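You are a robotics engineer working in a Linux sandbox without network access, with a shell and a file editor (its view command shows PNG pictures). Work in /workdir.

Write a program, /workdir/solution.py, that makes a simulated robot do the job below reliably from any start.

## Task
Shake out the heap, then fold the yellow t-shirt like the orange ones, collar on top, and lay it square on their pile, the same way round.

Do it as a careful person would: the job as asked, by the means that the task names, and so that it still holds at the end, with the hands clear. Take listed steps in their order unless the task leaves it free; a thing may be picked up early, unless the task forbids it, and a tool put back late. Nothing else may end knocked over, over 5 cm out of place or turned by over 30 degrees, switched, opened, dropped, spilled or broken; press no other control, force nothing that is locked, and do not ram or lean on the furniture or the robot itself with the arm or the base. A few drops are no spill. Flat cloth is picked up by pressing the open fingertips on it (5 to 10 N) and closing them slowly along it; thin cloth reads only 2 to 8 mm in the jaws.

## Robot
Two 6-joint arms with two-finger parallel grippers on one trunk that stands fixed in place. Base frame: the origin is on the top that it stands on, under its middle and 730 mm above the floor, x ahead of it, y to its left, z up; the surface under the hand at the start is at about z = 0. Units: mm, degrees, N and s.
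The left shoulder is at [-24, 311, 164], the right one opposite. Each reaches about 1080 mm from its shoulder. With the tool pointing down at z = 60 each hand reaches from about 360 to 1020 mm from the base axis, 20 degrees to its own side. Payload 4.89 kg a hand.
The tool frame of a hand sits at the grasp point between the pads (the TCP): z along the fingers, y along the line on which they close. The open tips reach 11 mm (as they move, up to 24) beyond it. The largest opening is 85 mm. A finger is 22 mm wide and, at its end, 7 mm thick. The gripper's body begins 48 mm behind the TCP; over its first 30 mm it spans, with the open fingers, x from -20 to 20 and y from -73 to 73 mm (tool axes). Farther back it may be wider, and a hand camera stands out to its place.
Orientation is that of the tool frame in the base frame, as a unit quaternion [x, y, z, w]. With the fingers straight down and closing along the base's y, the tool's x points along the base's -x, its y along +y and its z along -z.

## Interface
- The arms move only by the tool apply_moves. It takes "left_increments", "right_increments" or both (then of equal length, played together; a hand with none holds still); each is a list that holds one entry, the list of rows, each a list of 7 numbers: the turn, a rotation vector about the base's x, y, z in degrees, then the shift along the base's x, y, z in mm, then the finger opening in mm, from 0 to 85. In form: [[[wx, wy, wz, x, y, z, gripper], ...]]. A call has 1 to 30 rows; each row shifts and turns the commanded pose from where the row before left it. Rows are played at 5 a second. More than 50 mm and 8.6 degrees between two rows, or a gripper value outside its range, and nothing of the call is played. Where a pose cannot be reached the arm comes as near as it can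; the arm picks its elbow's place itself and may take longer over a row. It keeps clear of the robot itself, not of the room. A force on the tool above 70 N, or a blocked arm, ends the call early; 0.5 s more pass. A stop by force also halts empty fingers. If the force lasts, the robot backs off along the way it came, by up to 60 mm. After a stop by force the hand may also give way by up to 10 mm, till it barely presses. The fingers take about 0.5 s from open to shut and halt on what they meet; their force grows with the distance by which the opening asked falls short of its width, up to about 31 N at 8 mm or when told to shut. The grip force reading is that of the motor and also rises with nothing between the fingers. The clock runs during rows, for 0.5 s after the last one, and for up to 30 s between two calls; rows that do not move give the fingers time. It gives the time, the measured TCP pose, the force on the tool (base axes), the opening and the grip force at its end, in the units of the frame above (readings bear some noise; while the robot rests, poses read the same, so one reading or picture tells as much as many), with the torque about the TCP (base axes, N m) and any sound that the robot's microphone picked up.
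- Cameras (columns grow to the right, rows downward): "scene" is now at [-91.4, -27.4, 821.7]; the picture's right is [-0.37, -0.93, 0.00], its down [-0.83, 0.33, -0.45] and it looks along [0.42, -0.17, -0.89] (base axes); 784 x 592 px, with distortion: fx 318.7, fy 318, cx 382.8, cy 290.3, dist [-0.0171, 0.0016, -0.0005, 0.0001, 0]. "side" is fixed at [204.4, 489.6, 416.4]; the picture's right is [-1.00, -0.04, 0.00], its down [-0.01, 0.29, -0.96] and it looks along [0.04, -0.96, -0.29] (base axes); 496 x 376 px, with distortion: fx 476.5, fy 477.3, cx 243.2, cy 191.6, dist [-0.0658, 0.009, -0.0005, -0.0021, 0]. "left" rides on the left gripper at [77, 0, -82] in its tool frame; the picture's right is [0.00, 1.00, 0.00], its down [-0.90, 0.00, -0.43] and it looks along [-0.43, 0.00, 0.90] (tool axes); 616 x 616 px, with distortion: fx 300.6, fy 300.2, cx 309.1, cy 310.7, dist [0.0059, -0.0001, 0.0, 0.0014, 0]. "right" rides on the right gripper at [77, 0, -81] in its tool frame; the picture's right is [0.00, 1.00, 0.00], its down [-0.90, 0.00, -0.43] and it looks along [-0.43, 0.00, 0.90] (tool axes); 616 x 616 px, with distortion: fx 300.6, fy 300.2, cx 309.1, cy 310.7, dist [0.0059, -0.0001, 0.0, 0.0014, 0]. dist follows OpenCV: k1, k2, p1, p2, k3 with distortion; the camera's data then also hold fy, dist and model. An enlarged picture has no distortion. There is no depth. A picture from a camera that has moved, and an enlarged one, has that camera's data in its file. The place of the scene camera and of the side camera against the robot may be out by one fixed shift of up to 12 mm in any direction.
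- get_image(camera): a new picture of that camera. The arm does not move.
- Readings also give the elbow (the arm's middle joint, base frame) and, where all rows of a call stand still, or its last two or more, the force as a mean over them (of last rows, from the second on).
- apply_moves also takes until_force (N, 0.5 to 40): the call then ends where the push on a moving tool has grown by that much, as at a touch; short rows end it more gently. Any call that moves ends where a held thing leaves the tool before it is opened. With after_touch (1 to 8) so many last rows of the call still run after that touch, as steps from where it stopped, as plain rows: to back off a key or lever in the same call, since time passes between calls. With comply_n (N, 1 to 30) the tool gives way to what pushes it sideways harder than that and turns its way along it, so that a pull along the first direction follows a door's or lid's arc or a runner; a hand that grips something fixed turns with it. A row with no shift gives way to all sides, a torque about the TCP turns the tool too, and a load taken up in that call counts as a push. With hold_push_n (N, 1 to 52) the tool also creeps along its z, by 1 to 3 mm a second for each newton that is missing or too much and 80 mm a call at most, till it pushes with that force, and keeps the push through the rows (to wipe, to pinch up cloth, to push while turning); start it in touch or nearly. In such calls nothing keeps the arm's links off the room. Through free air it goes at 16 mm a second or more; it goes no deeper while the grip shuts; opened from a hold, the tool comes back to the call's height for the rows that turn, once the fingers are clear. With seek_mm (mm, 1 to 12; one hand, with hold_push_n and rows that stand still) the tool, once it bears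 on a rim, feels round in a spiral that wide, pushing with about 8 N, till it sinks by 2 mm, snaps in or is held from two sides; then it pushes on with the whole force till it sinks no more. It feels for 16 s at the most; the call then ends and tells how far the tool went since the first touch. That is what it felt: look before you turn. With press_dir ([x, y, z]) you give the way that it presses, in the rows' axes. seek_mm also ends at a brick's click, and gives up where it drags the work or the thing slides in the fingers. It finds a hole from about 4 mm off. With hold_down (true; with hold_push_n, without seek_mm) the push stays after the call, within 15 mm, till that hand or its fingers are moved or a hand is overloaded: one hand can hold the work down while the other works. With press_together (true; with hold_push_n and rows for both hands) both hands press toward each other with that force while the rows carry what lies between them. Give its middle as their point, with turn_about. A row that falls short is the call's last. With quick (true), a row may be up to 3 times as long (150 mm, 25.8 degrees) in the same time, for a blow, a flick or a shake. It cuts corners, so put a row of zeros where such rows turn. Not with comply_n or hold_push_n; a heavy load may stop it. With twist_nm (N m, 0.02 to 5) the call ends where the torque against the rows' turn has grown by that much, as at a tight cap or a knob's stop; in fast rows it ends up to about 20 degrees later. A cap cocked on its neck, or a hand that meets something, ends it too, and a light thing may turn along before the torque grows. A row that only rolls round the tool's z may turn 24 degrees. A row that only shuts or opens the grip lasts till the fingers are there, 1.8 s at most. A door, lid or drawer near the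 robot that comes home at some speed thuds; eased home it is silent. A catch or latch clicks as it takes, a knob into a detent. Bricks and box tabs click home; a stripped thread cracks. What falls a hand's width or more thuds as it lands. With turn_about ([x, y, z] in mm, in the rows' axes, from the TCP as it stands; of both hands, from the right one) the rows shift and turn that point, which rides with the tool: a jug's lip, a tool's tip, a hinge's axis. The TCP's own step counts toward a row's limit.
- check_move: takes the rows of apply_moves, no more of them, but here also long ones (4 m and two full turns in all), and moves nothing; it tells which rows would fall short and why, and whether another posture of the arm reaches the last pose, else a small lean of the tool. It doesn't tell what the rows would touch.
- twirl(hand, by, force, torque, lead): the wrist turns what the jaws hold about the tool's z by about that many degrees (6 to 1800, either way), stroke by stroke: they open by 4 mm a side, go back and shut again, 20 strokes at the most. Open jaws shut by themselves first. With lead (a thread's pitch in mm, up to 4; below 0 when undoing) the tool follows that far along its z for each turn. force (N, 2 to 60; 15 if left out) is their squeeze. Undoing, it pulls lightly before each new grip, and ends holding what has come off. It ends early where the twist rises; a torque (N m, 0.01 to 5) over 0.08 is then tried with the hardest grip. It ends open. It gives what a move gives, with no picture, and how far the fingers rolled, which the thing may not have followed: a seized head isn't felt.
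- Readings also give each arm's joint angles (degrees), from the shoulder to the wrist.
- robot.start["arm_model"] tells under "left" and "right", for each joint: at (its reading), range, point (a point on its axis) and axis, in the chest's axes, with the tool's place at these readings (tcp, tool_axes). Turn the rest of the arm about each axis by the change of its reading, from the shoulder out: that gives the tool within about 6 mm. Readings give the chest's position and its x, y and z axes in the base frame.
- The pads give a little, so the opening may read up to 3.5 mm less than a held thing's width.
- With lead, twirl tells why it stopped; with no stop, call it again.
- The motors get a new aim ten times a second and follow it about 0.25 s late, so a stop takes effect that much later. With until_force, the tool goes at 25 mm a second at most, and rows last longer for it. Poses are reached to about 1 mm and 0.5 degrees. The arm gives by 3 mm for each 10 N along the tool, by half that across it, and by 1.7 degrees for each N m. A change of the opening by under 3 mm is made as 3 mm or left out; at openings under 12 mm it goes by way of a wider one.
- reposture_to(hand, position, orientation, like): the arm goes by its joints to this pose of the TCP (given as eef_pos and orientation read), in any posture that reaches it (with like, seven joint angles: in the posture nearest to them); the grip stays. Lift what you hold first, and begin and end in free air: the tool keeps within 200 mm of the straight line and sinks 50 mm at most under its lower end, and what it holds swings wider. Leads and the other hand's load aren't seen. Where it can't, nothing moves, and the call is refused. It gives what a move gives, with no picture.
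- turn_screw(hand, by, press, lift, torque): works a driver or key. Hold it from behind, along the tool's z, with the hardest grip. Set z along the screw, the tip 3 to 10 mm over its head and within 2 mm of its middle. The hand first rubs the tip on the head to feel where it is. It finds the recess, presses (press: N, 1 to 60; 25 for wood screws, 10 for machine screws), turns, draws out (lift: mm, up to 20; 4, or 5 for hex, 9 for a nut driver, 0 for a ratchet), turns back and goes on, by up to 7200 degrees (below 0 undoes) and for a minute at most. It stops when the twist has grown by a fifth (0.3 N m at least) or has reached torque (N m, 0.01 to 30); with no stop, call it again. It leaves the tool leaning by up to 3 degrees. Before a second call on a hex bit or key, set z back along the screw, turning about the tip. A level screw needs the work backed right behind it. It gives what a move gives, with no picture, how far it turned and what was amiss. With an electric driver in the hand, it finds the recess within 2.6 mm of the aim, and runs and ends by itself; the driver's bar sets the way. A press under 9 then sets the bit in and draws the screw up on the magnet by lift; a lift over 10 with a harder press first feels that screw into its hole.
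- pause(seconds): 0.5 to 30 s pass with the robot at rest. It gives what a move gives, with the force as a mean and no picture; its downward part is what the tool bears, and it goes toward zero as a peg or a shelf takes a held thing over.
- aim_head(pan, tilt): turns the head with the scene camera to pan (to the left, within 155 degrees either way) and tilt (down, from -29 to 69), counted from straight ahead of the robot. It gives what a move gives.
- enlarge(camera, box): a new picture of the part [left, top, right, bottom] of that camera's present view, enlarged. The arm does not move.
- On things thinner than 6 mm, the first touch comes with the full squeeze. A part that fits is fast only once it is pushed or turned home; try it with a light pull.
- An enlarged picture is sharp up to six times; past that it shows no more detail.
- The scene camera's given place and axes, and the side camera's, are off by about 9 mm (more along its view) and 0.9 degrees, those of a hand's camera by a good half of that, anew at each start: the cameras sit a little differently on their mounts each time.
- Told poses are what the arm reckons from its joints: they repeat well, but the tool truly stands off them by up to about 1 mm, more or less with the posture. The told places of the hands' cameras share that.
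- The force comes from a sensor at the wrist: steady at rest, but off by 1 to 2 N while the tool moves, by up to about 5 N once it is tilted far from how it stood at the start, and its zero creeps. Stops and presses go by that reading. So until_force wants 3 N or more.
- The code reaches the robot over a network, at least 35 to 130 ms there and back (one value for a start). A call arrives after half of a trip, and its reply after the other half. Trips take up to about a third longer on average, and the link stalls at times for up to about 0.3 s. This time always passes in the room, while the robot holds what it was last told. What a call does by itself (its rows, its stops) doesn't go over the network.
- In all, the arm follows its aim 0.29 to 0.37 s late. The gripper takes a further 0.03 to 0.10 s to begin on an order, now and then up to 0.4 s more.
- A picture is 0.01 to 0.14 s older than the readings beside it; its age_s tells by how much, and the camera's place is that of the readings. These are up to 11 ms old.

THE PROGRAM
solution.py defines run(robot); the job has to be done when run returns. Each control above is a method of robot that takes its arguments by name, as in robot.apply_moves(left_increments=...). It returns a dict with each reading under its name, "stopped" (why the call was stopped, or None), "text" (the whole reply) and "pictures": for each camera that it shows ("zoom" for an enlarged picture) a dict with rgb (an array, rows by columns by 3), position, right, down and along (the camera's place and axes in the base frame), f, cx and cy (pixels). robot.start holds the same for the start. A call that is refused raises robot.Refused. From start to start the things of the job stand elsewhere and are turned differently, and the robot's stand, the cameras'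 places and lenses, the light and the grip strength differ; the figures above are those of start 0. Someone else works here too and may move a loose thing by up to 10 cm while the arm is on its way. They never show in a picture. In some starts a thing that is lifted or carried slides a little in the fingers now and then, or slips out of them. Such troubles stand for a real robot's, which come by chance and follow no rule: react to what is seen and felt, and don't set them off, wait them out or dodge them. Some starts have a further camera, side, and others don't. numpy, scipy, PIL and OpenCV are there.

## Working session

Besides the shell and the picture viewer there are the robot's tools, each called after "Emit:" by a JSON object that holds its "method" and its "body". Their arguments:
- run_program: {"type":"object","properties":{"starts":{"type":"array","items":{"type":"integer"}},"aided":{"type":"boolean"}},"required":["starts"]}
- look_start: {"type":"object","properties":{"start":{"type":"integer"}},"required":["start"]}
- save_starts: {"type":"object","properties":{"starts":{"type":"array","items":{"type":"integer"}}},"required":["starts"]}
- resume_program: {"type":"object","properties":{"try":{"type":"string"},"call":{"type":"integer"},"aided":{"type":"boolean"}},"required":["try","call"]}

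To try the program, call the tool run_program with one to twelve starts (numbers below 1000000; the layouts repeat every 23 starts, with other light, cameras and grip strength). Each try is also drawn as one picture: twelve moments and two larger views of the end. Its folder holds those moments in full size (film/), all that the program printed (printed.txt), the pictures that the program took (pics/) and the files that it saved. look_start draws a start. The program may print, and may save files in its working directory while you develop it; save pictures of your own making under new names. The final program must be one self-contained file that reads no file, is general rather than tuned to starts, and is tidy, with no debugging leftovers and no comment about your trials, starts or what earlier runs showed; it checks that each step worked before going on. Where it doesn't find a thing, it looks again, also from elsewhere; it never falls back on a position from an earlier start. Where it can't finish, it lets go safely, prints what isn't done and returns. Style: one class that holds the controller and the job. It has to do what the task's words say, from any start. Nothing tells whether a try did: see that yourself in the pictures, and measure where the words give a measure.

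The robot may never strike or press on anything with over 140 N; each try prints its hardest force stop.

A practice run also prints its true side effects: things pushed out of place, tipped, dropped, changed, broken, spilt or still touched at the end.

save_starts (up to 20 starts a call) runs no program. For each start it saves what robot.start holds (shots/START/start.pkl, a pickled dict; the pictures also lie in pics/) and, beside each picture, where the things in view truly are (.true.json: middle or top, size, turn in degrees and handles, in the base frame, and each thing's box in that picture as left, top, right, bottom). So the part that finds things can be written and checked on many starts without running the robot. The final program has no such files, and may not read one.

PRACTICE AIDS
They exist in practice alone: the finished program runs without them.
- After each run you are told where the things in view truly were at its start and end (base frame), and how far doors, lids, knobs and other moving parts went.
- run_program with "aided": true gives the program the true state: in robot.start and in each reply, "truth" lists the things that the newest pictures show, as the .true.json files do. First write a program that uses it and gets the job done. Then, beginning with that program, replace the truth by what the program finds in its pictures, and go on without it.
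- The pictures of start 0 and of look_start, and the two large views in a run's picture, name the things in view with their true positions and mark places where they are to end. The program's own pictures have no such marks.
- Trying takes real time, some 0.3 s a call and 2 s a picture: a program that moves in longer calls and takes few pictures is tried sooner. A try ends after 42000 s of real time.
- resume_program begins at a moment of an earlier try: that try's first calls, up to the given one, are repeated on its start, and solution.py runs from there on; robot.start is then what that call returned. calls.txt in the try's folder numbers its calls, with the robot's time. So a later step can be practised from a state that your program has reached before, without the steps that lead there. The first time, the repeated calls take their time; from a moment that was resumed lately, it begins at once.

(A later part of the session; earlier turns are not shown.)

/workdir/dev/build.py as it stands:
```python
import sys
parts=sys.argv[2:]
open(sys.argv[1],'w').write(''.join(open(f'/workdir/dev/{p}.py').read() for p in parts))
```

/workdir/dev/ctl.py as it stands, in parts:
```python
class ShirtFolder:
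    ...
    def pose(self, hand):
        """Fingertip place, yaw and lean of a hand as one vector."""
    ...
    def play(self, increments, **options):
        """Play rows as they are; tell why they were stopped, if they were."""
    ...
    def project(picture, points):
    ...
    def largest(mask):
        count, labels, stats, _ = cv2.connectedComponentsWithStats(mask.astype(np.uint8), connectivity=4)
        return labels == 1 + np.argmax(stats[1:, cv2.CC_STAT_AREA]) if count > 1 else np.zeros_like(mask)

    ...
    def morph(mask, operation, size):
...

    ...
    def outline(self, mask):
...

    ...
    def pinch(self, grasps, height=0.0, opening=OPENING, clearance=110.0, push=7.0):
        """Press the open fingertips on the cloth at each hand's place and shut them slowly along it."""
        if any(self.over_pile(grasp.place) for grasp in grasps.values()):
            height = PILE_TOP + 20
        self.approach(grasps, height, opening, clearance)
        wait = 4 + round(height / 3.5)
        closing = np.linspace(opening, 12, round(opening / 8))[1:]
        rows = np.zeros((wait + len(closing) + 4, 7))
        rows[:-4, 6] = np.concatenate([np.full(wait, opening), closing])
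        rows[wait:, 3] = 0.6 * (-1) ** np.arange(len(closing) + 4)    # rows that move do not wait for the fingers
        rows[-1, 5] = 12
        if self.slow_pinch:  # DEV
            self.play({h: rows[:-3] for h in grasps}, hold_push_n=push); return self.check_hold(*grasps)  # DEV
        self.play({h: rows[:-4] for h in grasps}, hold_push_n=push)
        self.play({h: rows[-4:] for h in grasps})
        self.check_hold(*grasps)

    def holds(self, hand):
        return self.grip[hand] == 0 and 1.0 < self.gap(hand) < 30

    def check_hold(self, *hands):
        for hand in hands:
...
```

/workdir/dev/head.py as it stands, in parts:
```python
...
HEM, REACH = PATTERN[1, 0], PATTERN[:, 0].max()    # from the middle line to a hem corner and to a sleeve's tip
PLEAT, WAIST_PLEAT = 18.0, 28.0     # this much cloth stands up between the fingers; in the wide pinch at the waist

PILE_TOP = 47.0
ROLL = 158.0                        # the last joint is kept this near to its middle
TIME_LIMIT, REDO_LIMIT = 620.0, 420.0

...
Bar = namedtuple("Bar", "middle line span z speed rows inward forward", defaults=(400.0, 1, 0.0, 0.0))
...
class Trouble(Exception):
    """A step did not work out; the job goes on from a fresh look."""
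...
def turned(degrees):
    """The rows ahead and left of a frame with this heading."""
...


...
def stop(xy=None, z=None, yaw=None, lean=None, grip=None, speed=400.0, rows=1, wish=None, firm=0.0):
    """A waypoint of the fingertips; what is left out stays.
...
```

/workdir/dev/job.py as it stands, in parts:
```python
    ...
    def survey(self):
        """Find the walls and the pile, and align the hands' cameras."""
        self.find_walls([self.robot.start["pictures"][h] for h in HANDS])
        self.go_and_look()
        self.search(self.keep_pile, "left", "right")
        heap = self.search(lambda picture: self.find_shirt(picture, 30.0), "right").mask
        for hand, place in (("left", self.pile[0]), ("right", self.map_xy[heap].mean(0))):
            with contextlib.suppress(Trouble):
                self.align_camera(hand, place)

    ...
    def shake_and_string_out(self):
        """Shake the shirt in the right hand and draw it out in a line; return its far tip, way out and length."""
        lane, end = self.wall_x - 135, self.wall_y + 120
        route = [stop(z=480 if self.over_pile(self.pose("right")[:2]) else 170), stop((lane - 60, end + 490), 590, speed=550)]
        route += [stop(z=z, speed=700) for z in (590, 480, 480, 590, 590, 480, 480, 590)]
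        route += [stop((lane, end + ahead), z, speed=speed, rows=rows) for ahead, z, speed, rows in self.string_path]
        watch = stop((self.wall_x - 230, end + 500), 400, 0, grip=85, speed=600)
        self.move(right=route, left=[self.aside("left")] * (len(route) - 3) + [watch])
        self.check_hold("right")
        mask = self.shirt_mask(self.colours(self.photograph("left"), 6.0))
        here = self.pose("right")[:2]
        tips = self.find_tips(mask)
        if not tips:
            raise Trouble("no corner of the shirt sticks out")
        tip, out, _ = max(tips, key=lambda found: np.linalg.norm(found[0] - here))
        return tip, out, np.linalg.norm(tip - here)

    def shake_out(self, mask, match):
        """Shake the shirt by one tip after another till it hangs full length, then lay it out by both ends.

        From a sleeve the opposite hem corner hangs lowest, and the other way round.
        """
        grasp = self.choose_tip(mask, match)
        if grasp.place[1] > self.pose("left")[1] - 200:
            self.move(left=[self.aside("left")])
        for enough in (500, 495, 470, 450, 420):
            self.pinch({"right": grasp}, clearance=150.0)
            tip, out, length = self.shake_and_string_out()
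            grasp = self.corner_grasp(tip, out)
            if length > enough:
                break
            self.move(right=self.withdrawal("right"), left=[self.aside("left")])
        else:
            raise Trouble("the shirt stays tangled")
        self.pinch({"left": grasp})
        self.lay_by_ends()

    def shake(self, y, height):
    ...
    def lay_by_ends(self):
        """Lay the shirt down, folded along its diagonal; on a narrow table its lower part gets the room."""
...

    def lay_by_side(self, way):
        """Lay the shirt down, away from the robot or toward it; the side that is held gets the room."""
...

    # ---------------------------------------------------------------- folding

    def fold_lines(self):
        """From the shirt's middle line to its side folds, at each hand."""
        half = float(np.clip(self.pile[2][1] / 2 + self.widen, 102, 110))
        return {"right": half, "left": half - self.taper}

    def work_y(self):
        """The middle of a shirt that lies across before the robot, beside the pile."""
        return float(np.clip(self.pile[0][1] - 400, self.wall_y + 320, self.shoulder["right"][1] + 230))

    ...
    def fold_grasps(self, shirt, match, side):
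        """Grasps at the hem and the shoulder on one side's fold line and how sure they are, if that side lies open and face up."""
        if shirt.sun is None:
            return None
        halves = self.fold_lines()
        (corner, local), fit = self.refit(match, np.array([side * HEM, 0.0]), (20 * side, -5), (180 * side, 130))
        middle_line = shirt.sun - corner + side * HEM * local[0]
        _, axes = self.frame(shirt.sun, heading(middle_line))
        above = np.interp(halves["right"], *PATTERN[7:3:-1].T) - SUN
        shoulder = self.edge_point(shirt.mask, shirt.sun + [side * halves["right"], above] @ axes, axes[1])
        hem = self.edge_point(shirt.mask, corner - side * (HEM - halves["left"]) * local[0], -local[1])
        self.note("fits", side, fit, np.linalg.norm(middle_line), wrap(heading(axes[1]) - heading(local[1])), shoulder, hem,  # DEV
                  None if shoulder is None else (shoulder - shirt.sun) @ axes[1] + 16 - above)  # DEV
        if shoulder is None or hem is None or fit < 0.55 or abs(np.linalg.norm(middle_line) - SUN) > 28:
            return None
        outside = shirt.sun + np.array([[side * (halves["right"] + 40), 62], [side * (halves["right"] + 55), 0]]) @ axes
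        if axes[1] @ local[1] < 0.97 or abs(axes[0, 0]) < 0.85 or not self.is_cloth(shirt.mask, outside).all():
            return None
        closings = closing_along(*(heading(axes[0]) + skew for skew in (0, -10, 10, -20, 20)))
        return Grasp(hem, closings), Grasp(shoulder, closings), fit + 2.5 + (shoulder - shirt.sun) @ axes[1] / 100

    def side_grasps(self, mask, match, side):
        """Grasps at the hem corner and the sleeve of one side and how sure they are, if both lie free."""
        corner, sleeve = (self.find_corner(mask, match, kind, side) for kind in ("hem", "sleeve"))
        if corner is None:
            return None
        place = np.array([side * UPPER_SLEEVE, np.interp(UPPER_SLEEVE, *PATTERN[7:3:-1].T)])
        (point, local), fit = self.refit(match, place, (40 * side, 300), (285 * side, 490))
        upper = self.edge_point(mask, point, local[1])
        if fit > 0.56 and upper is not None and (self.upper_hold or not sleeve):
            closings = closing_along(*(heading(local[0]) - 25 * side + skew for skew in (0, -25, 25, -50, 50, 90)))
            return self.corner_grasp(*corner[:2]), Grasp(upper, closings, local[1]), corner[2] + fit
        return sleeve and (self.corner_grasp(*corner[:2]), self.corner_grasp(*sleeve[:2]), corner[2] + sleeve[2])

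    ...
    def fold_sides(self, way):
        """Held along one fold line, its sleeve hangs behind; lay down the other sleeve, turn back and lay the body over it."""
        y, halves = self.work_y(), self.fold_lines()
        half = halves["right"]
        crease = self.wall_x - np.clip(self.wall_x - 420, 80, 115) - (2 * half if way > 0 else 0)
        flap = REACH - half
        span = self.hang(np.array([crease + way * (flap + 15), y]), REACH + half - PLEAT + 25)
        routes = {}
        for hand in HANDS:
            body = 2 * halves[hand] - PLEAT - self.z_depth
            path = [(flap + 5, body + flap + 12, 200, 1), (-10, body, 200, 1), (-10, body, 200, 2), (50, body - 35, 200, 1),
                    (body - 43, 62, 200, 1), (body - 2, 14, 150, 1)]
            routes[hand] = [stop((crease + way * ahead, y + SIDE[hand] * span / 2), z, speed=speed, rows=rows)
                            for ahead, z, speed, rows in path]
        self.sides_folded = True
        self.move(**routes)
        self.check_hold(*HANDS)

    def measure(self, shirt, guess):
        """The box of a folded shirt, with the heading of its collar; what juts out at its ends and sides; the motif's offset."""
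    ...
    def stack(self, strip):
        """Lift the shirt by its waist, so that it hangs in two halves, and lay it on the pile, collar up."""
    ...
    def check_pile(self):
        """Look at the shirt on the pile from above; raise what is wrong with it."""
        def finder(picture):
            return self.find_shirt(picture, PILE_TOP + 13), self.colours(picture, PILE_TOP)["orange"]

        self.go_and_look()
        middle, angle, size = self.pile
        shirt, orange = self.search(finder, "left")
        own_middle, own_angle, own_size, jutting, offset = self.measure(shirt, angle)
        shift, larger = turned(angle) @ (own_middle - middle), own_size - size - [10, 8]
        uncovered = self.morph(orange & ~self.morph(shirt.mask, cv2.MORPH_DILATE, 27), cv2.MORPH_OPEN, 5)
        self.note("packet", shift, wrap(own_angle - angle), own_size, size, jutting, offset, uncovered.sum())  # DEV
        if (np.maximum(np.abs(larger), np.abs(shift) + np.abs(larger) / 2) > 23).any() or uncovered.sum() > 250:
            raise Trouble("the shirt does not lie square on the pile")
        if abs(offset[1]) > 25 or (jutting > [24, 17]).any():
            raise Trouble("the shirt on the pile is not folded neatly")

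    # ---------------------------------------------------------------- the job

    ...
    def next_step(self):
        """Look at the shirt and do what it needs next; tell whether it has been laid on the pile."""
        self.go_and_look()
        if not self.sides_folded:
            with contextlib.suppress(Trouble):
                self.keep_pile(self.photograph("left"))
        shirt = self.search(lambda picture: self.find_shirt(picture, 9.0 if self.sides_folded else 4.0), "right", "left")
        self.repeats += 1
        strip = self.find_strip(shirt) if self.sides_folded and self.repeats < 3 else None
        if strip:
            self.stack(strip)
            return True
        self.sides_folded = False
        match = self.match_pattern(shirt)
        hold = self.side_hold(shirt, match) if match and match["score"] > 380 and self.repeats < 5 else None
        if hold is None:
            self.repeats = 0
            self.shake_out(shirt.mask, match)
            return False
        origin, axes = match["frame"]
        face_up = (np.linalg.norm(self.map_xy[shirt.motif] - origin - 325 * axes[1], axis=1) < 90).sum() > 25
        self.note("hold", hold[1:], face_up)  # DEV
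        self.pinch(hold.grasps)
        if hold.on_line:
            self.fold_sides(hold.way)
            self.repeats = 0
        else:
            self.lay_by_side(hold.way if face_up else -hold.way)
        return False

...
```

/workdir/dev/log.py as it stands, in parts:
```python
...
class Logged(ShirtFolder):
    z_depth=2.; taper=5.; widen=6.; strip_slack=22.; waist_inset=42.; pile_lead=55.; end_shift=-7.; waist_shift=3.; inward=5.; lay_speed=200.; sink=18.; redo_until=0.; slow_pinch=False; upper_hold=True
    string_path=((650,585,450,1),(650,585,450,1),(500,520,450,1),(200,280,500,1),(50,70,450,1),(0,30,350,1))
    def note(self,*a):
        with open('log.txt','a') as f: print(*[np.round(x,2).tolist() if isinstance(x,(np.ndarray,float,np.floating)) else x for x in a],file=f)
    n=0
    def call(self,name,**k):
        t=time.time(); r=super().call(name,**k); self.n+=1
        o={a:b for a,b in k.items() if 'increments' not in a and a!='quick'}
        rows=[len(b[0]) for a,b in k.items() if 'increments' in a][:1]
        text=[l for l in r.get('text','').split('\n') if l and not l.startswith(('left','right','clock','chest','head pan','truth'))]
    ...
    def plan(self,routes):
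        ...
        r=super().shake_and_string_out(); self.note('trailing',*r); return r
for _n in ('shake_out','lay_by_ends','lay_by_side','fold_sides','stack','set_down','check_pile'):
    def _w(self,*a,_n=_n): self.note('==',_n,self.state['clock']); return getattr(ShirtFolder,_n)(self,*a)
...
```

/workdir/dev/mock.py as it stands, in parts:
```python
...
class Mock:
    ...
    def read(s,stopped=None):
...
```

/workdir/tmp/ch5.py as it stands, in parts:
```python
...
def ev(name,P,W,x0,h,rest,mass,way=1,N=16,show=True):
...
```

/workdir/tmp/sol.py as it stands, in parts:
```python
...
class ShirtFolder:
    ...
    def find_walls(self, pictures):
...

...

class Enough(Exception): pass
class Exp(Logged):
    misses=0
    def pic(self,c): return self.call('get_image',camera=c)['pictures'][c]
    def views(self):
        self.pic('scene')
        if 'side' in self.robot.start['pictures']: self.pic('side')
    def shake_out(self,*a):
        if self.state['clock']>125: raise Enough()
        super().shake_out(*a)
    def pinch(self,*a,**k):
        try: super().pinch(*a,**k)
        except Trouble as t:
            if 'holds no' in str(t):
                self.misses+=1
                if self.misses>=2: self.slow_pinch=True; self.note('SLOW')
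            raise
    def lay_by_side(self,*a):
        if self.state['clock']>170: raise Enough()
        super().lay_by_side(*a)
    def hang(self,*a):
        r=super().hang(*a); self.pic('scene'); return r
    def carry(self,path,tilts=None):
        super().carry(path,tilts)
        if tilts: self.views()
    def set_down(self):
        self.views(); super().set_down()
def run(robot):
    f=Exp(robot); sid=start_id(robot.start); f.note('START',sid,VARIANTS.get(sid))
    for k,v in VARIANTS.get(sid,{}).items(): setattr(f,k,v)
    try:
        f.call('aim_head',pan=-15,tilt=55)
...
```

```bash
cd /workdir/tmp && cat > ch8.py <<'E'
from ch5 import *
import sys,itertools
kind=sys.argv[1]
def line(name,res): print(name,' | '.join(f"{np.mean(f[1]):.2f} {np.percentile(f[0],5):.0f},{np.percentile(f[0],20):.0f},{np.percentile(f[0],50):.0f} n{np.percentile(f[2],20):.0f}" for f in res),flush=True)
for depth,cut,dh in itertools.product((400,420),(150,170),(0,30)):
    res=[]
    for W,way in itertools.product((500,600,650),(1,) if kind=='D' else (1,-1)):
        h=450 if kind=='D' else 560
        near=max(W-depth,205); far=W-55; room=far-near; h2=min(room+10,h-cut); first,last=(near,far)[::way]
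        res.append(ev('',D if kind=='D' else S[:80],W,(near+far)/2,h,[(first,h-dh,750,2),(first+10*way,h2,750,2),(last-50*way,70,420,1),(last,20,250,1)],mD if kind=='D' else mS,way,show=False))
    line(f'{kind} {depth},{cut},{dh}',res)
E
(timeout 570 python3 ch8.py D > a.txt & timeout 570 python3 ch8.py S > b.txt; wait); cat a.txt b.txt
```

```text
D 400,150,0 0.89 304,314,325 n105 | 0.85 180,310,330 n70 | 0.85 184,310,330 n113
D 400,150,30 0.76 303,311,323 n105 | 0.86 184,310,330 n70 | 0.86 184,310,330 n113
D 400,170,0 0.89 304,314,325 n105 | 0.94 191,314,330 n69 | 0.95 241,314,330 n113
D 400,170,30 0.76 303,311,323 n105 | 0.93 241,314,330 n70 | 0.93 241,314,330 n113
D 420,150,0 0.89 304,314,325 n105 | 0.85 180,310,330 n70 | 0.87 190,310,330 n86
D 420,150,30 0.76 303,311,323 n105 | 0.86 184,310,330 n70 | 0.88 188,310,330 n86
D 420,170,0 0.89 304,314,325 n105 | 0.94 191,314,330 n69 | 0.96 301,314,330 n86
D 420,170,30 0.76 303,311,323 n105 | 0.93 241,314,330 n70 | 0.95 303,314,330 n86
S 400,150,0 0.00 213,239,282 n126 | 0.00 222,254,289 n205 | 0.10 351,396,415 n79 | 0.00 343,355,368 n205 | 0.10 388,400,419 n123 | 0.01 343,357,372 n250
S 400,150,30 0.00 226,237,269 n131 | 0.00 221,238,296 n205 | 0.09 372,387,400 n86 | 0.00 334,356,381 n205 | 0.10 375,388,402 n130 | 0.00 347,358,382 n250
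S 400,170,0 0.00 213,239,282 n126 | 0.00 222,254,289 n205 | 0.10 351,396,415 n79 | 0.00 343,355,368 n205 | 0.10 388,400,419 n123 | 0.01 343,357,372 n250
S 400,170,30 0.00 226,237,269 n131 | 0.00 221,238,296 n205 | 0.09 372,387,400 n86 | 0.00 334,356,381 n205 | 0.10 375,388,402 n130 | 0.00 347,358,382 n250
S 420,150,0 0.00 213,239,282 n126 | 0.00 222,254,289 n205 | 0.10 351,396,415 n79 | 0.00 343,355,368 n205 | 0.21 399,415,432 n80 | 0.09 349,361,385 n230
S 420,150,30 0.00 226,237,269 n131 | 0.00 221,238,296 n205 | 0.09 372,387,400 n86 | 0.00 334,356,381 n205 | 0.14 388,400,424 n92 | 0.07 348,361,392 n230
S 420,170,0 0.00 213,239,282 n126 | 0.00 222,254,289 n205 | 0.10 351,396,415 n79 | 0.00 343,355,368 n205 | 0.21 399,415,432 n80 | 0.09 349,361,385 n230
S 420,170,30 0.00 226,237,269 n131 | 0.00 221,238,296 n205 | 0.09 372,387,400 n86 | 0.00 334,356,381 n205 | 0.14 388,400,424 n92 | 0.07 348,361,392 n230
```

```bash
cd /workdir && python3 - <<'E'
import re
def sub(path,a,b):
    s=open(path).read(); assert s.count(a)==1,(path,a[:60],s.count(a)); open(path,'w').write(s.replace(a,b))
def between(path,a,b,new):
    s=open(path).read(); i=s.index(a); j=s.index(b,i); open(path,'w').write(s[:i]+new+s[j:])
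J='dev/job.py'; C='dev/ctl.py'; H='dev/head.py'
between(C,"        wait = 4 + round(height / 3.5)","    def holds(",'''        rows = np.zeros((4 + round(height / 3.5), 7))
        rows[:, 6] = opening
        closing = [[0, 0, 0, 0.6 * (-1) ** i, 0, 0, gap] for i, gap in enumerate(np.linspace(opening, 12, round(opening / 8))[1:])]
        self.play({h: np.vstack([rows, closing]) for h in grasps}, hold_push_n=push)
        self.play({h: np.array([[0, 0, 0, 0, 0, 0, 0], [0, 0, 0, 0, 0, 12, 0]], float) for h in grasps})
        self.check_hold(*grasps)

''')
between(J,'''        route += [stop((lane, end + ahead), z, speed=speed''','''        watch = stop(''','''        route += [stop((lane, end + ahead), z, speed=speed, rows=rows)      # it swings out and lands at full length
                  for ahead, z, speed, rows in ((625, 585, 250, 3), (625, 585, 250, 2), (485, 390, 650, 2), (0, 30, 450, 1))]
''')
sub(J,'''* (len(route) - 3) + [watch])''','''* (len(route) - 1) + [watch])''')
sub(J,"(500, 495, 470, 450, 420)","(505, 505, 495, 485, 460, 420)")
between(J,"        self.lay_by_ends()\n","    # ---------------------------------------------------------------- folding",'''        self.spread(min(self.wall_y + 500, self.pile[0][1] - 310), 440, lambda: 1)

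    def spread(self, y, height, choose_way):
        """Shake the shirt between both hands, swing it out and lay it down, away from the robot (1) or toward it (-1)."""
        near, far = max(self.wall_x - 420, 205), self.wall_x - 55
        span = self.hang(np.array([near + 130, y]), height)
        way = choose_way()
        first, last = (near, far)[::way]
        path = [(first + 130 * way, height, 100, 1)] + [(first + 130 * way, height - dip, 700, 1) for dip in (90, 90, 0, 0)]
        path += [(first, min(height, 530), 700, 2), (first + 10 * way, min(far - near + 10, height - 160), 750, 2),
                 (last - 50 * way, 70, 420, 1), (last, 20, 250, 1)]
        self.carry([Bar(np.array([x, y]), 90.0, span, z, speed, rows) for x, z, speed, rows in path])

    def way_for_face_up(self, guess):
        """The way to lay down a shirt that hangs by one side: away from the robot if its head sees the motif's hills."""
        picture = self.call("get_image", camera="scene")["pictures"]["scene"]
        right, left = self.pose("right")[:3], self.pose("left")[:3]
        along, down = np.meshgrid(np.arange(0.1, 0.6, 0.01), np.arange(100.0, 340.0, 4.0))
        u, v = self.project(picture, right + along[..., None] * (left - right) - down[..., None] * [0, 0, 1])
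        logs = np.log(cv2.remap(picture["rgb"].astype(np.float32), u, v, cv2.INTER_LINEAR) + 6)
        red, blue = logs[..., 0] - logs[..., 1], logs[..., 1] - logs[..., 2]
        yellow = blue > 0.5
        self.note("face", guess, yellow.mean(), ((red < np.median(red) - 0.25) & (blue > 0.1)).mean())  # DEV
        if yellow.mean() < 0.7:
            return guess
        return 1 if ((red < np.median(red[yellow]) - 0.25) & (blue > 0.1)).mean() > 0.004 else -1

''')
sub(J,"            self.lay_by_side(hold.way if face_up else -hold.way)","            self.spread(self.work_y(), 560, lambda: self.way_for_face_up(hold.way if face_up else -hold.way))")
between(J,"    def fold_lines(self):","    def work_y(self):",'''    def fold_plan(self):
        """For each hand, how far from the shirt's middle line it takes hold, and how wide it folds the shirt."""
        width = float(np.clip(self.pile[2][1] + self.widen, 204, 220))
        return {"right": (width / 2 - self.off_shoulder, width), "left": ((width - self.taper) / 2 - self.off_hem, width - self.taper)}

''')
sub(J,'''        halves = self.fold_lines()
        (corner''','''        halves = {hand: line for hand, (line, _) in self.fold_plan().items()}
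        (corner''')
sub(J,'''(halves["right"] + 40), 62], [side * (halves["right"] + 55), 0]''','''146, 62], [side * 161, 0]''')
sub(J,'''        y, halves = self.work_y(), self.fold_lines()
        half = halves["right"]
        crease = self.wall_x - np.clip(self.wall_x - 420, 80, 115) - (2 * half if way > 0 else 0)
        flap = REACH - half
        span = self.hang(np.array([crease + way * (flap + 15), y]), REACH + half - PLEAT + 25)
''','''        y, plan = self.work_y(), self.fold_plan()
        line, width = plan["right"]
        crease = self.wall_x - np.clip(self.wall_x - 420, 80, 115) - (width if way > 0 else 0)
        flap = REACH + line - width
        span = self.hang(np.array([crease + way * (flap + 15), y]), REACH + line - PLEAT + 25)
''')
sub(J,"body = 2 * halves[hand] - PLEAT - self.z_depth","body = plan[hand][1] - PLEAT - self.z_depth")
sub(J," and (self.upper_hold or not sleeve):",":")
sub(J,'''        self.find_walls([''','''        self.call("aim_head", pan=-15, tilt=55)
        self.find_walls([''')
between(J,"        own_middle, own_angle, own_size, jutting, offset = self.measure(shirt, angle)","    # ---------------------------------------------------------------- the job",'''        shirt = shirt._replace(mask=self.largest(self.morph(shirt.mask, cv2.MORPH_OPEN, 11)))     # without its gleam on the arm
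        *_, jutting, offset = self.measure(shirt, angle)
        local = (self.outline(shirt.mask) - middle) @ turned(angle).T
        beyond = np.stack([-local.min(0), local.max(0)]) - size / 2 - PILE_RIM
        uncovered = self.morph(orange & ~self.morph(shirt.mask, cv2.MORPH_DILATE, 27), cv2.MORPH_OPEN, 5)
        self.note("packet", beyond, _[1] - angle, _[2], jutting, offset, uncovered.sum())  # DEV
        if max(np.abs(beyond).max(), np.abs(beyond.sum(0)).max()) > 25 or uncovered.sum() > 250:
            raise Trouble("the shirt does not lie square on the pile")
        if abs(offset[1]) > 25 or (jutting > [24, 17]).any():
            raise Trouble("the shirt on the pile is not folded neatly")

''')
sub(H,"PILE_TOP = 47.0\n","PILE_TOP = 47.0\nPILE_RIM = np.array([10.0, 8.0])      # the pile's rounded ends and sides reach this far beyond the box that is fitted\n")
L='dev/log.py'
sub(L,"z_depth=2.; taper=5.; widen=6.;","z_depth=2.; taper=20.; widen=12.; off_shoulder=11.; off_hem=4.;")
sub(L,"end_shift=-7.","end_shift=-2.")
sub(L,"; slow_pinch=False; upper_hold=True\n    string_path=((650,585,450,1),(650,585,450,1),(500,520,450,1),(200,280,500,1),(50,70,450,1),(0,30,350,1))","")
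sub(L,"'lay_by_ends','lay_by_side',","'spread',")
open('dev/e11.py','w').write('''
class Enough(Exception): pass
class Exp(Logged):
    redo_until=190.
    def pic(self,c): return self.call('get_image',camera=c)['pictures'][c]
    def views(self):
        self.pic('scene')
        if 'side' in self.robot.start['pictures']: self.pic('side')
    def shake_out(self,*a):
        if self.state['clock']>215: raise Enough()
        super().shake_out(*a)
    def spread(self,*a):
        if self.state['clock']>290: raise Enough()
        super().spread(*a)
    def hang(self,m,h):
        r=super().hang(m,h)
        if h!=560: self.pic('scene')
        return r
    def carry(self,path,tilts=None):
        super().carry(path,tilts)
        if tilts: self.views()
    def set_down(self):
        self.views(); super().set_down()
def run(robot):
    f=Exp(robot)
    try:
        f.run(); print('end',f.state['clock'])
    except Exception as e:
        f.note(traceback.format_exc()); print('FAIL',f.state.get('clock'),repr(e)[:100])
    json.dump(f.plans,open('plans.json','w')); f.plans.clear()
''')
E
cat dev/m.sh dev/runmock.py; sed -n 1,200p dev/mock.py | head -120; cat tmp/plan4.py
```

```text
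#!/bin/bash
# usage: m.sh EXP starts...
cd /workdir; e=$1; shift
python3 dev/build.py tmp/sol.py head ctl survey match job log ids $e && echo "$@" | tr ' ' '\n' | OMP_NUM_THREADS=1 OPENBLAS_NUM_THREADS=1 xargs -P2 -I{} python3 dev/runmock.py tmp/sol.py {}
import sys,os,importlib.util,time
sys.path[:0]=['/workdir/dev','/workdir/tmp']
from mock import Mock
spec=importlib.util.spec_from_file_location('sol',sys.argv[1]); m=importlib.util.module_from_spec(spec); spec.loader.exec_module(m)
for a in sys.argv[2:]:
    s,_,seed=a.partition(':'); out=f'/workdir/tmp/mock{s}'; r=Mock(int(s),out,seed=int(seed or 0)); os.chdir(out)
    if os.path.exists('log.txt'): os.remove('log.txt')
    t=time.time(); print(a,end=' '); m.run(r); print('   real',round(time.time()-t),'clock',round(r.clock))
"""Rough local stand-in for the robot: PBD single-sheet cloth, flat-shaded pictures. Only for catching bugs."""
import numpy as np, cv2, pickle, json, time, os, math
from scipy.spatial.transform import Rotation as Rot
import sys; sys.path.insert(0,'/workdir/tmp')
from geo import project, ray
HALF=[(0,0),(168,0),(175,286),(216,266),(279,352),(220,400),(156,436),(74,468),(60,481),(0,471)]
POLY=np.array(HALF+[(-a,b) for a,b in HALF[::-1][1:-1]],np.float32)
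class Refused(Exception): pass
class Cloth:
    def __init__(s,h=22.):
        from scipy.spatial import Delaunay
        pts=[]
        for a,b in zip(POLY,np.roll(POLY,-1,0)):
            n=max(1,round(np.linalg.norm(b-a)/h)); pts+=[a+(b-a)*i/n for i in range(n)]
        for j,v in enumerate(np.arange(0,500,h*.866)):
            for u in np.arange(-300,300,h)+h/2*(j%2):
                if cv2.pointPolygonTest(POLY,(float(u),float(v)),True)>h*.55: pts.append((u,v))
        s.uv=np.array(pts,float); T=Delaunay(s.uv).simplices
        ar=lambda t:(s.uv[t[1]]-s.uv[t[0]])[0]*(s.uv[t[2]]-s.uv[t[0]])[1]-(s.uv[t[1]]-s.uv[t[0]])[1]*(s.uv[t[2]]-s.uv[t[0]])[0]
        s.T=np.array([t if ar(t)>0 else t[::-1] for t in T if cv2.pointPolygonTest(POLY,tuple(map(float,s.uv[t].mean(0))),True)>1])
        E={}
        for t in s.T:
            for i in range(3): E.setdefault(tuple(sorted((t[i],t[(i+1)%3]))),[]).append(t[(i+2)%3])
        s.E=np.array(list(E)); s.L=np.linalg.norm(s.uv[s.E[:,0]]-s.uv[s.E[:,1]],axis=1)
        import scipy.sparse as sp
        n=len(s.uv); m=len(s.E)
        s.D=sp.csr_matrix((np.r_[np.ones(m),-np.ones(m)],(np.r_[np.arange(m),np.arange(m)],np.r_[s.E[:,0],s.E[:,1]])),shape=(m,n))
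        r=[];c=[];v=[];k=0
        for e,o in E.items():
            if len(o)==2:
                ids=[*e,*o]; w=np.linalg.svd(np.vstack([s.uv[ids].T-s.uv[ids].mean(0)[:,None],np.ones(4)]))[2][-1]
                r+=[k]*4;c+=ids;v+=list(w);k+=1
        B=sp.csr_matrix((v,(r,c)),shape=(k,n)); s.K=(B.T@B).tocsr()
        s.mu=0.7; s.damp=0.975; s.dt=1/100; s.ks=60.; s.kb=0.25; s.pins={}; s.fac={}
        s.key=[int(np.argmin(np.linalg.norm(s.uv-p,axis=1))) for p in [(-168,0),(168,0),(-279,352),(279,352),(0,471)]]
        s.layer=np.zeros(n); s.t=0
    def solver(s,ids):
        import scipy.sparse as sp, scipy.sparse.linalg as sl
        k=tuple(ids)
        if k not in s.fac:
            d=np.ones(len(s.uv)); d[list(ids)]+=300
            s.fac={k:sl.splu((sp.diags(d)+s.ks*s.D.T@s.D+s.kb*s.K).tocsc())}
        return s.fac[k]
    def step(s,targets,floor,wx,wy):
        s.t+=s.dt; x0=s.x; s.v*=s.damp; s.v[:,2]-=9810*s.dt
        y=x0+s.v*s.dt; ids=[i for h in s.pins for i in s.pins[h][0]]; S=s.solver(ids); x=y.copy(); f=floor(x0)+2
        ext=np.zeros_like(x) if not hasattr(s,'ext') else s.ext
        for it in range(6):
            d=s.D@x; d*=(s.L/np.maximum(np.linalg.norm(d,axis=1),1e-6))[:,None]
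            rhs=y+s.ks*(s.D.T@d)+ext
            for h,(I,off) in s.pins.items(): rhs[I]+=300*(targets[h]+off)
            x=S.solve(rhs)
            ext[:,2]=np.maximum(ext[:,2]+(f-x[:,2]),0)
            t=ext[:,:2]-(x-x0)[:,:2]; n=np.linalg.norm(t,axis=1); ext[:,:2]=t*np.minimum(1,s.mu*ext[:,2]/np.maximum(n,1e-9))[:,None]
        s.ext=ext; x[:,0]=np.minimum(x[:,0],wx-2); x[:,1]=np.maximum(x[:,1],wy+2); x[:,2]=np.maximum(x[:,2],f-3)
        s.v=(x-x0)/s.dt; s.x=x; up=x[:,2]>f+12; s.layer[up]=s.t
class Mock:
    Refused=Refused
    def __init__(s,start,out=None,aided=True,seed=0,slips=()):
        s.out=out; s.aided=aided; s.n=0; s.rng=np.random.default_rng(seed+start); s.slips=list(slips)
        if out: os.makedirs(out,exist_ok=True); os.system(f'rm -f {out}/*.png')
        s.start=pickle.load(open(f'/workdir/shots/{start}/start.pkl','rb')); st=s.start
        s.L=json.load(open('/workdir/dev/layouts.json'))[str(start%23)]
        s.wx,s.wy=s.L['wall']; s.p={};s.R={};s.g={};s.mount={}; s.clock=0.
        for h in('left','right'):
            s.p[h]=np.array(st[h+'_eef_pos']); s.R[h]=Rot.from_quat(st[h+'_orientation']).as_matrix(); s.g[h]=85.
            c=st['pictures'][h]; s.mount[h]={k:s.R[h].T@(c[k]-(s.p[h] if k=='position' else 0)) for k in('position','right','down','along')}
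        c=s.c=Cloth(); hc=np.array(s.L['heap']); a=s.rng.uniform(0,6.28)
        q=(c.uv-[0,235])@np.array([[np.cos(a),np.sin(a)],[-np.sin(a),np.cos(a)]])
        c.x=np.c_[q*0.38+hc,45+40*np.sin(q[:,0]/22)*np.cos(q[:,1]/25)]; c.v=np.zeros_like(c.x); s.asleep=True; s.rest=0
        s.F={h:np.zeros(3) for h in s.p}
        if aided: s.start['truth']=s.truth()
    def floor(s,x):
        px,py,a=s.L['pile']; a=np.radians(a); d=x[:,:2]-[px,py]; u=d@[np.cos(a),np.sin(a)]; v=d@[-np.sin(a),np.cos(a)]
        return 47*np.clip(np.minimum(135-abs(u),120-abs(v))/14,0,1)
    def truth(s):
        c=s.c; k=c.x[c.key].round().tolist(); px,py,a=s.L['pile']
        return [dict(name='yellow t-shirt',centre=c.x.mean(0).round().tolist(),own_corners=k[:4],neck=k[4],lies_open=0.5),dict(name='folded orange t-shirt',centre=[px,py,37],yaw=a-90,size=[215,244,21])]
    def tip(s,h): return s.p[h]+24*s.R[h][:,2]
    def read(s,stopped=None):
        r=dict(stopped=stopped,text='',clock=round(s.clock,1),pictures={})
        for h in s.p:
            r[h+'_eef_pos']=s.p[h].round(1).tolist(); r[h+'_orientation']=Rot.from_matrix(s.R[h]).as_quat().round(3).tolist(); r[h+'_force']=s.F[h].tolist()
            r[h+'_finger_gap']=max(s.g[h],3.5) if h in s.c.pins else s.g[h]; r[h+'_grasp_force']=20. if s.g[h]<1 else 0.
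        return r
    def sim(s,T,a=None):
        c=s.c; b={h:s.tip(h) for h in s.p}; a=a or b; n=round(T/c.dt); s.clock+=T
        if c.pins: s.asleep=False; s.rest=0
        if s.asleep: return
        for i in range(n): c.step({h:a[h]+(b[h]-a[h])*(i+1)/n for h in b},s.floor,s.wx,s.wy)
        s.rest+=T
        if s.rest>1.2: s.asleep=True; c.v*=0
    def apply_moves(s,left_increments=None,right_increments=None,quick=False,until_force=None,hold_push_n=None,press_dir=None,**kw):
        rows={h:np.array(r[0],float) for h,r in(('left',left_increments),('right',right_increments)) if r is not None}
        n={len(r) for r in rows.values()}; k=3 if quick else 1
        assert len(n)==1 and 1<=max(n)<=30 and not(quick and hold_push_n)
        for r in rows.values():
            assert np.isfinite(r).all()
            if np.linalg.norm(r[:,:3],axis=1).max()>8.6*k or np.linalg.norm(r[:,3:6],axis=1).max()>50*k or r[:,6].min()<0 or r[:,6].max()>85: raise Refused('row too long')
        stopped=None; c=s.c
        for i in range(max(n)):
            a={h:s.tip(h) for h in s.p}; T=0.2
            for h,r in rows.items():
                s.p[h]=s.p[h]+r[i,3:6]; R=Rot.from_rotvec(r[i,:3],degrees=True).as_matrix(); s.R[h]=R@s.R[h]
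                if h in c.pins: c.pins[h]=(c.pins[h][0],c.pins[h][1]@R.T)
                if hold_push_n: s.p[h][2]-=np.clip(s.tip(h)[2]-s.floor(s.tip(h)[None])[0]-2,0,4)
                if until_force: T=max(T,np.linalg.norm(r[i,3:6])/25)
                if r[i,6]<1 and s.g[h]>=1:
                    t=s.tip(h); d=c.x-t; I=np.where((np.hypot(d[:,0],d[:,1])<21)&(d[:,2]>-(25 if t[2]<100 else 10))&(d[:,2]<60))[0]
                    if len(I): c.pins[h]=(I,d[I]*[1,1,0])
                if r[i,6]>8: c.pins.pop(h,None)
                if not r[i,:6].any() and r[i,6]!=s.g[h]: T=0.5
                s.g[h]=r[i,6]
            s.sim(T,a)
            if s.slips and s.clock>s.slips[0] and c.pins and c.x[:,2].max()>150:
                s.slips.pop(0); c.pins.pop(list(c.pins)[0]); stopped='the held thing left the tool'; break
            if until_force and len(c.pins)==2:
                (I,o),(J,p)=c.pins['left'],c.pins['right']
                if (np.linalg.norm(c.x[I][:,None]-c.x[J],axis=-1)-np.linalg.norm(c.uv[I][:,None]-c.uv[J],axis=-1)).max()>4: stopped='touch'; break
        s.sim(0.5); s.n+=1
from late2 import *
import os
def hangby(r,f,parity,flip):
    """shirt folded on its diagonal, lying along the lane"""
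    c=r.c; c.kb=.05;c.mu=.7;c.damp=.965
    H=np.array([168.,0]);S=np.array([-279.,352])
    if flip: H[0]*=-1;S[0]*=-1
    d=(S-H)/np.linalg.norm(S-H); n=np.array([-d[1],d[0]]); a=(c.uv-H)@d; b=(c.uv-H)@n
    y=r.wy+110+(569-a if parity>0 else a)
    c.x=np.c_[r.wx-135-np.abs(b)*0.3+0*b,y,4+np.abs(b)*0.05+(b>0)*8]; c.v*=0
    x=r.wx-135
    f.pinch({'right':f.corner_grasp(np.array([x,r.wy+110]),np.array([0,-1.])),'left':f.corner_grasp(np.array([x,r.wy+679]),np.array([0,1.]))})
    for h,p in(('right',S if parity>0 else H),('left',H if parity>0 else S)):
        I=np.argsort(np.linalg.norm(c.uv-p,axis=1))[:3]; c.pins[h]=(I,(c.x[I]-r.tip(h))*[1,1,0])
ims=[];lab=[]
for a in sys.argv[2:]:
  for parity,flip in((1,0),(1,1),(-1,0),(-1,1)):
    r=Mock(int(a)); f=m.Exp(r); notes=[]; f.plans.clear(); row=[]
    f.note=lambda *a: notes.append(' '.join(str(np.round(x,1).tolist() if isinstance(x,(np.ndarray,float,np.floating)) else x) for x in a))
    try:
        f.survey(); f.go_and_look(); notes.clear(); hangby(r,f,parity,flip); f.lay_by_ends()
        def no(*a): raise m.Trouble('shake')
        f.shake_out=no
        for k in range(4):
            f.go_and_look(); row.append(draw(r))
            if f.next_step(): break
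    except m.Trouble as e: notes.append('TROUBLE '+str(e))
    f.go_and_look(); row.append(draw(r)); row=(row+[np.zeros((330,520,3),np.uint8)]*5)[:5]; ims+=row; lab+=[f'{a} {parity} {flip}']+['']*4
    print(a,parity,flip,*[n.strip()[:90].replace('np.float64','') for n in notes if n.startswith(('TROU','      tight','waist','hold','match','side','box'))],sep=' | ',flush=True)
mont(ims,sys.argv[1],5,390,lab)
```

```bash
cd /workdir; ls; ls dev tmp runs | head -150; wc -l dev/*.py; cat dev/m.sh
```

```text
__pycache__
dev
pics
runs
shots
solution.py
start0
tmp
dev:
build.py
ctl.py
ctl_014.py
ctl_017.py
ctl_018.py
e1.py
e10.py
e11.py
e2.py
e3.py
e4.py
e5.py
e6.py
e7.py
e8.py
e9.py
head.py
ids.py
job.py
job_010.py
job_014.py
job_017.py
job_018.py
job_old.py
layouts.json
lib0.py
log.py
m.sh
match.py
match_014.py
mock.py
runmock.py
survey.py

runs:
002_start1
004_start0
005_start0
005_start10
005_start12
005_start14
005_start15
005_start2
005_start3
005_start5
005_start6
005_start7
005_start8
005_start9
006_start0
006_start10
006_start12
006_start13
006_start2
006_start22
006_start3
006_start5
006_start6
006_start7
006_start8
006_start9
007_start0
008_start0
008_start12
008_start13
008_start19
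008_start2
008_start22
008_start3
008_start5
008_start6
008_start7
008_start8
008_start9
009_start0
009_start2
009_start3
009_start5
010_start0
010_start10
010_start13
010_start14
010_start17
010_start19
010_start2
010_start20
010_start3
010_start5
010_start6
010_start9
011_start20
012_start10
013_start10
014_start10
015_start0
015_start1
015_start11
015_start13
015_start5
015_start6
016_start0
016_start1
016_start11
016_start13
016_start2
016_start4
016_start5
016_start6
017_start0
017_start1
017_start11
017_start13
017_start17
017_start18
017_start2
017_start20
017_start4
017_start5
017_start6
017_start9
018_start0
018_start1
018_start11
018_start13
018_start17
018_start19
018_start2
018_start20
018_start24
018_start4
018_start5
018_start9

tmp:
a.txt
b.txt
ch1.py
ch2.py
ch3.py
ch4.py
ch5.py
ch6.py
ch7.py
ch8.py
chain.py
chk.npz
chk.py
chk2.py
chk3.py
     3 dev/build.py
   393 dev/ctl.py
   395 dev/ctl_014.py
   393 dev/ctl_017.py
   398 dev/ctl_018.py
    14 dev/e1.py
    38 dev/e10.py
    30 dev/e11.py
    27 dev/e2.py
    99 dev/e3.py
    42 dev/e4.py
    16 dev/e5.py
    26 dev/e6.py
    25 dev/e7.py
    31 dev/e8.py
    10 dev/e9.py
    96 dev/head.py
     4 dev/ids.py
   457 dev/job.py
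   324 dev/job_010.py
   331 dev/job_014.py
   418 dev/job_017.py
   456 dev/job_018.py
   372 dev/job_old.py
    47 dev/lib0.py
    44 dev/log.py
   105 dev/match.py
    93 dev/match_014.py
   167 dev/mock.py
     8 dev/runmock.py
    67 dev/survey.py
  4929 total
#!/bin/bash
# usage: m.sh EXP starts...
cd /workdir; e=$1; shift
python3 dev/build.py tmp/sol.py head ctl survey match job log ids $e && echo "$@" | tr ' ' '\n' | OMP_NUM_THREADS=1 OPENBLAS_NUM_THREADS=1 xargs -P2 -I{} python3 dev/runmock.py tmp/sol.py {}
```

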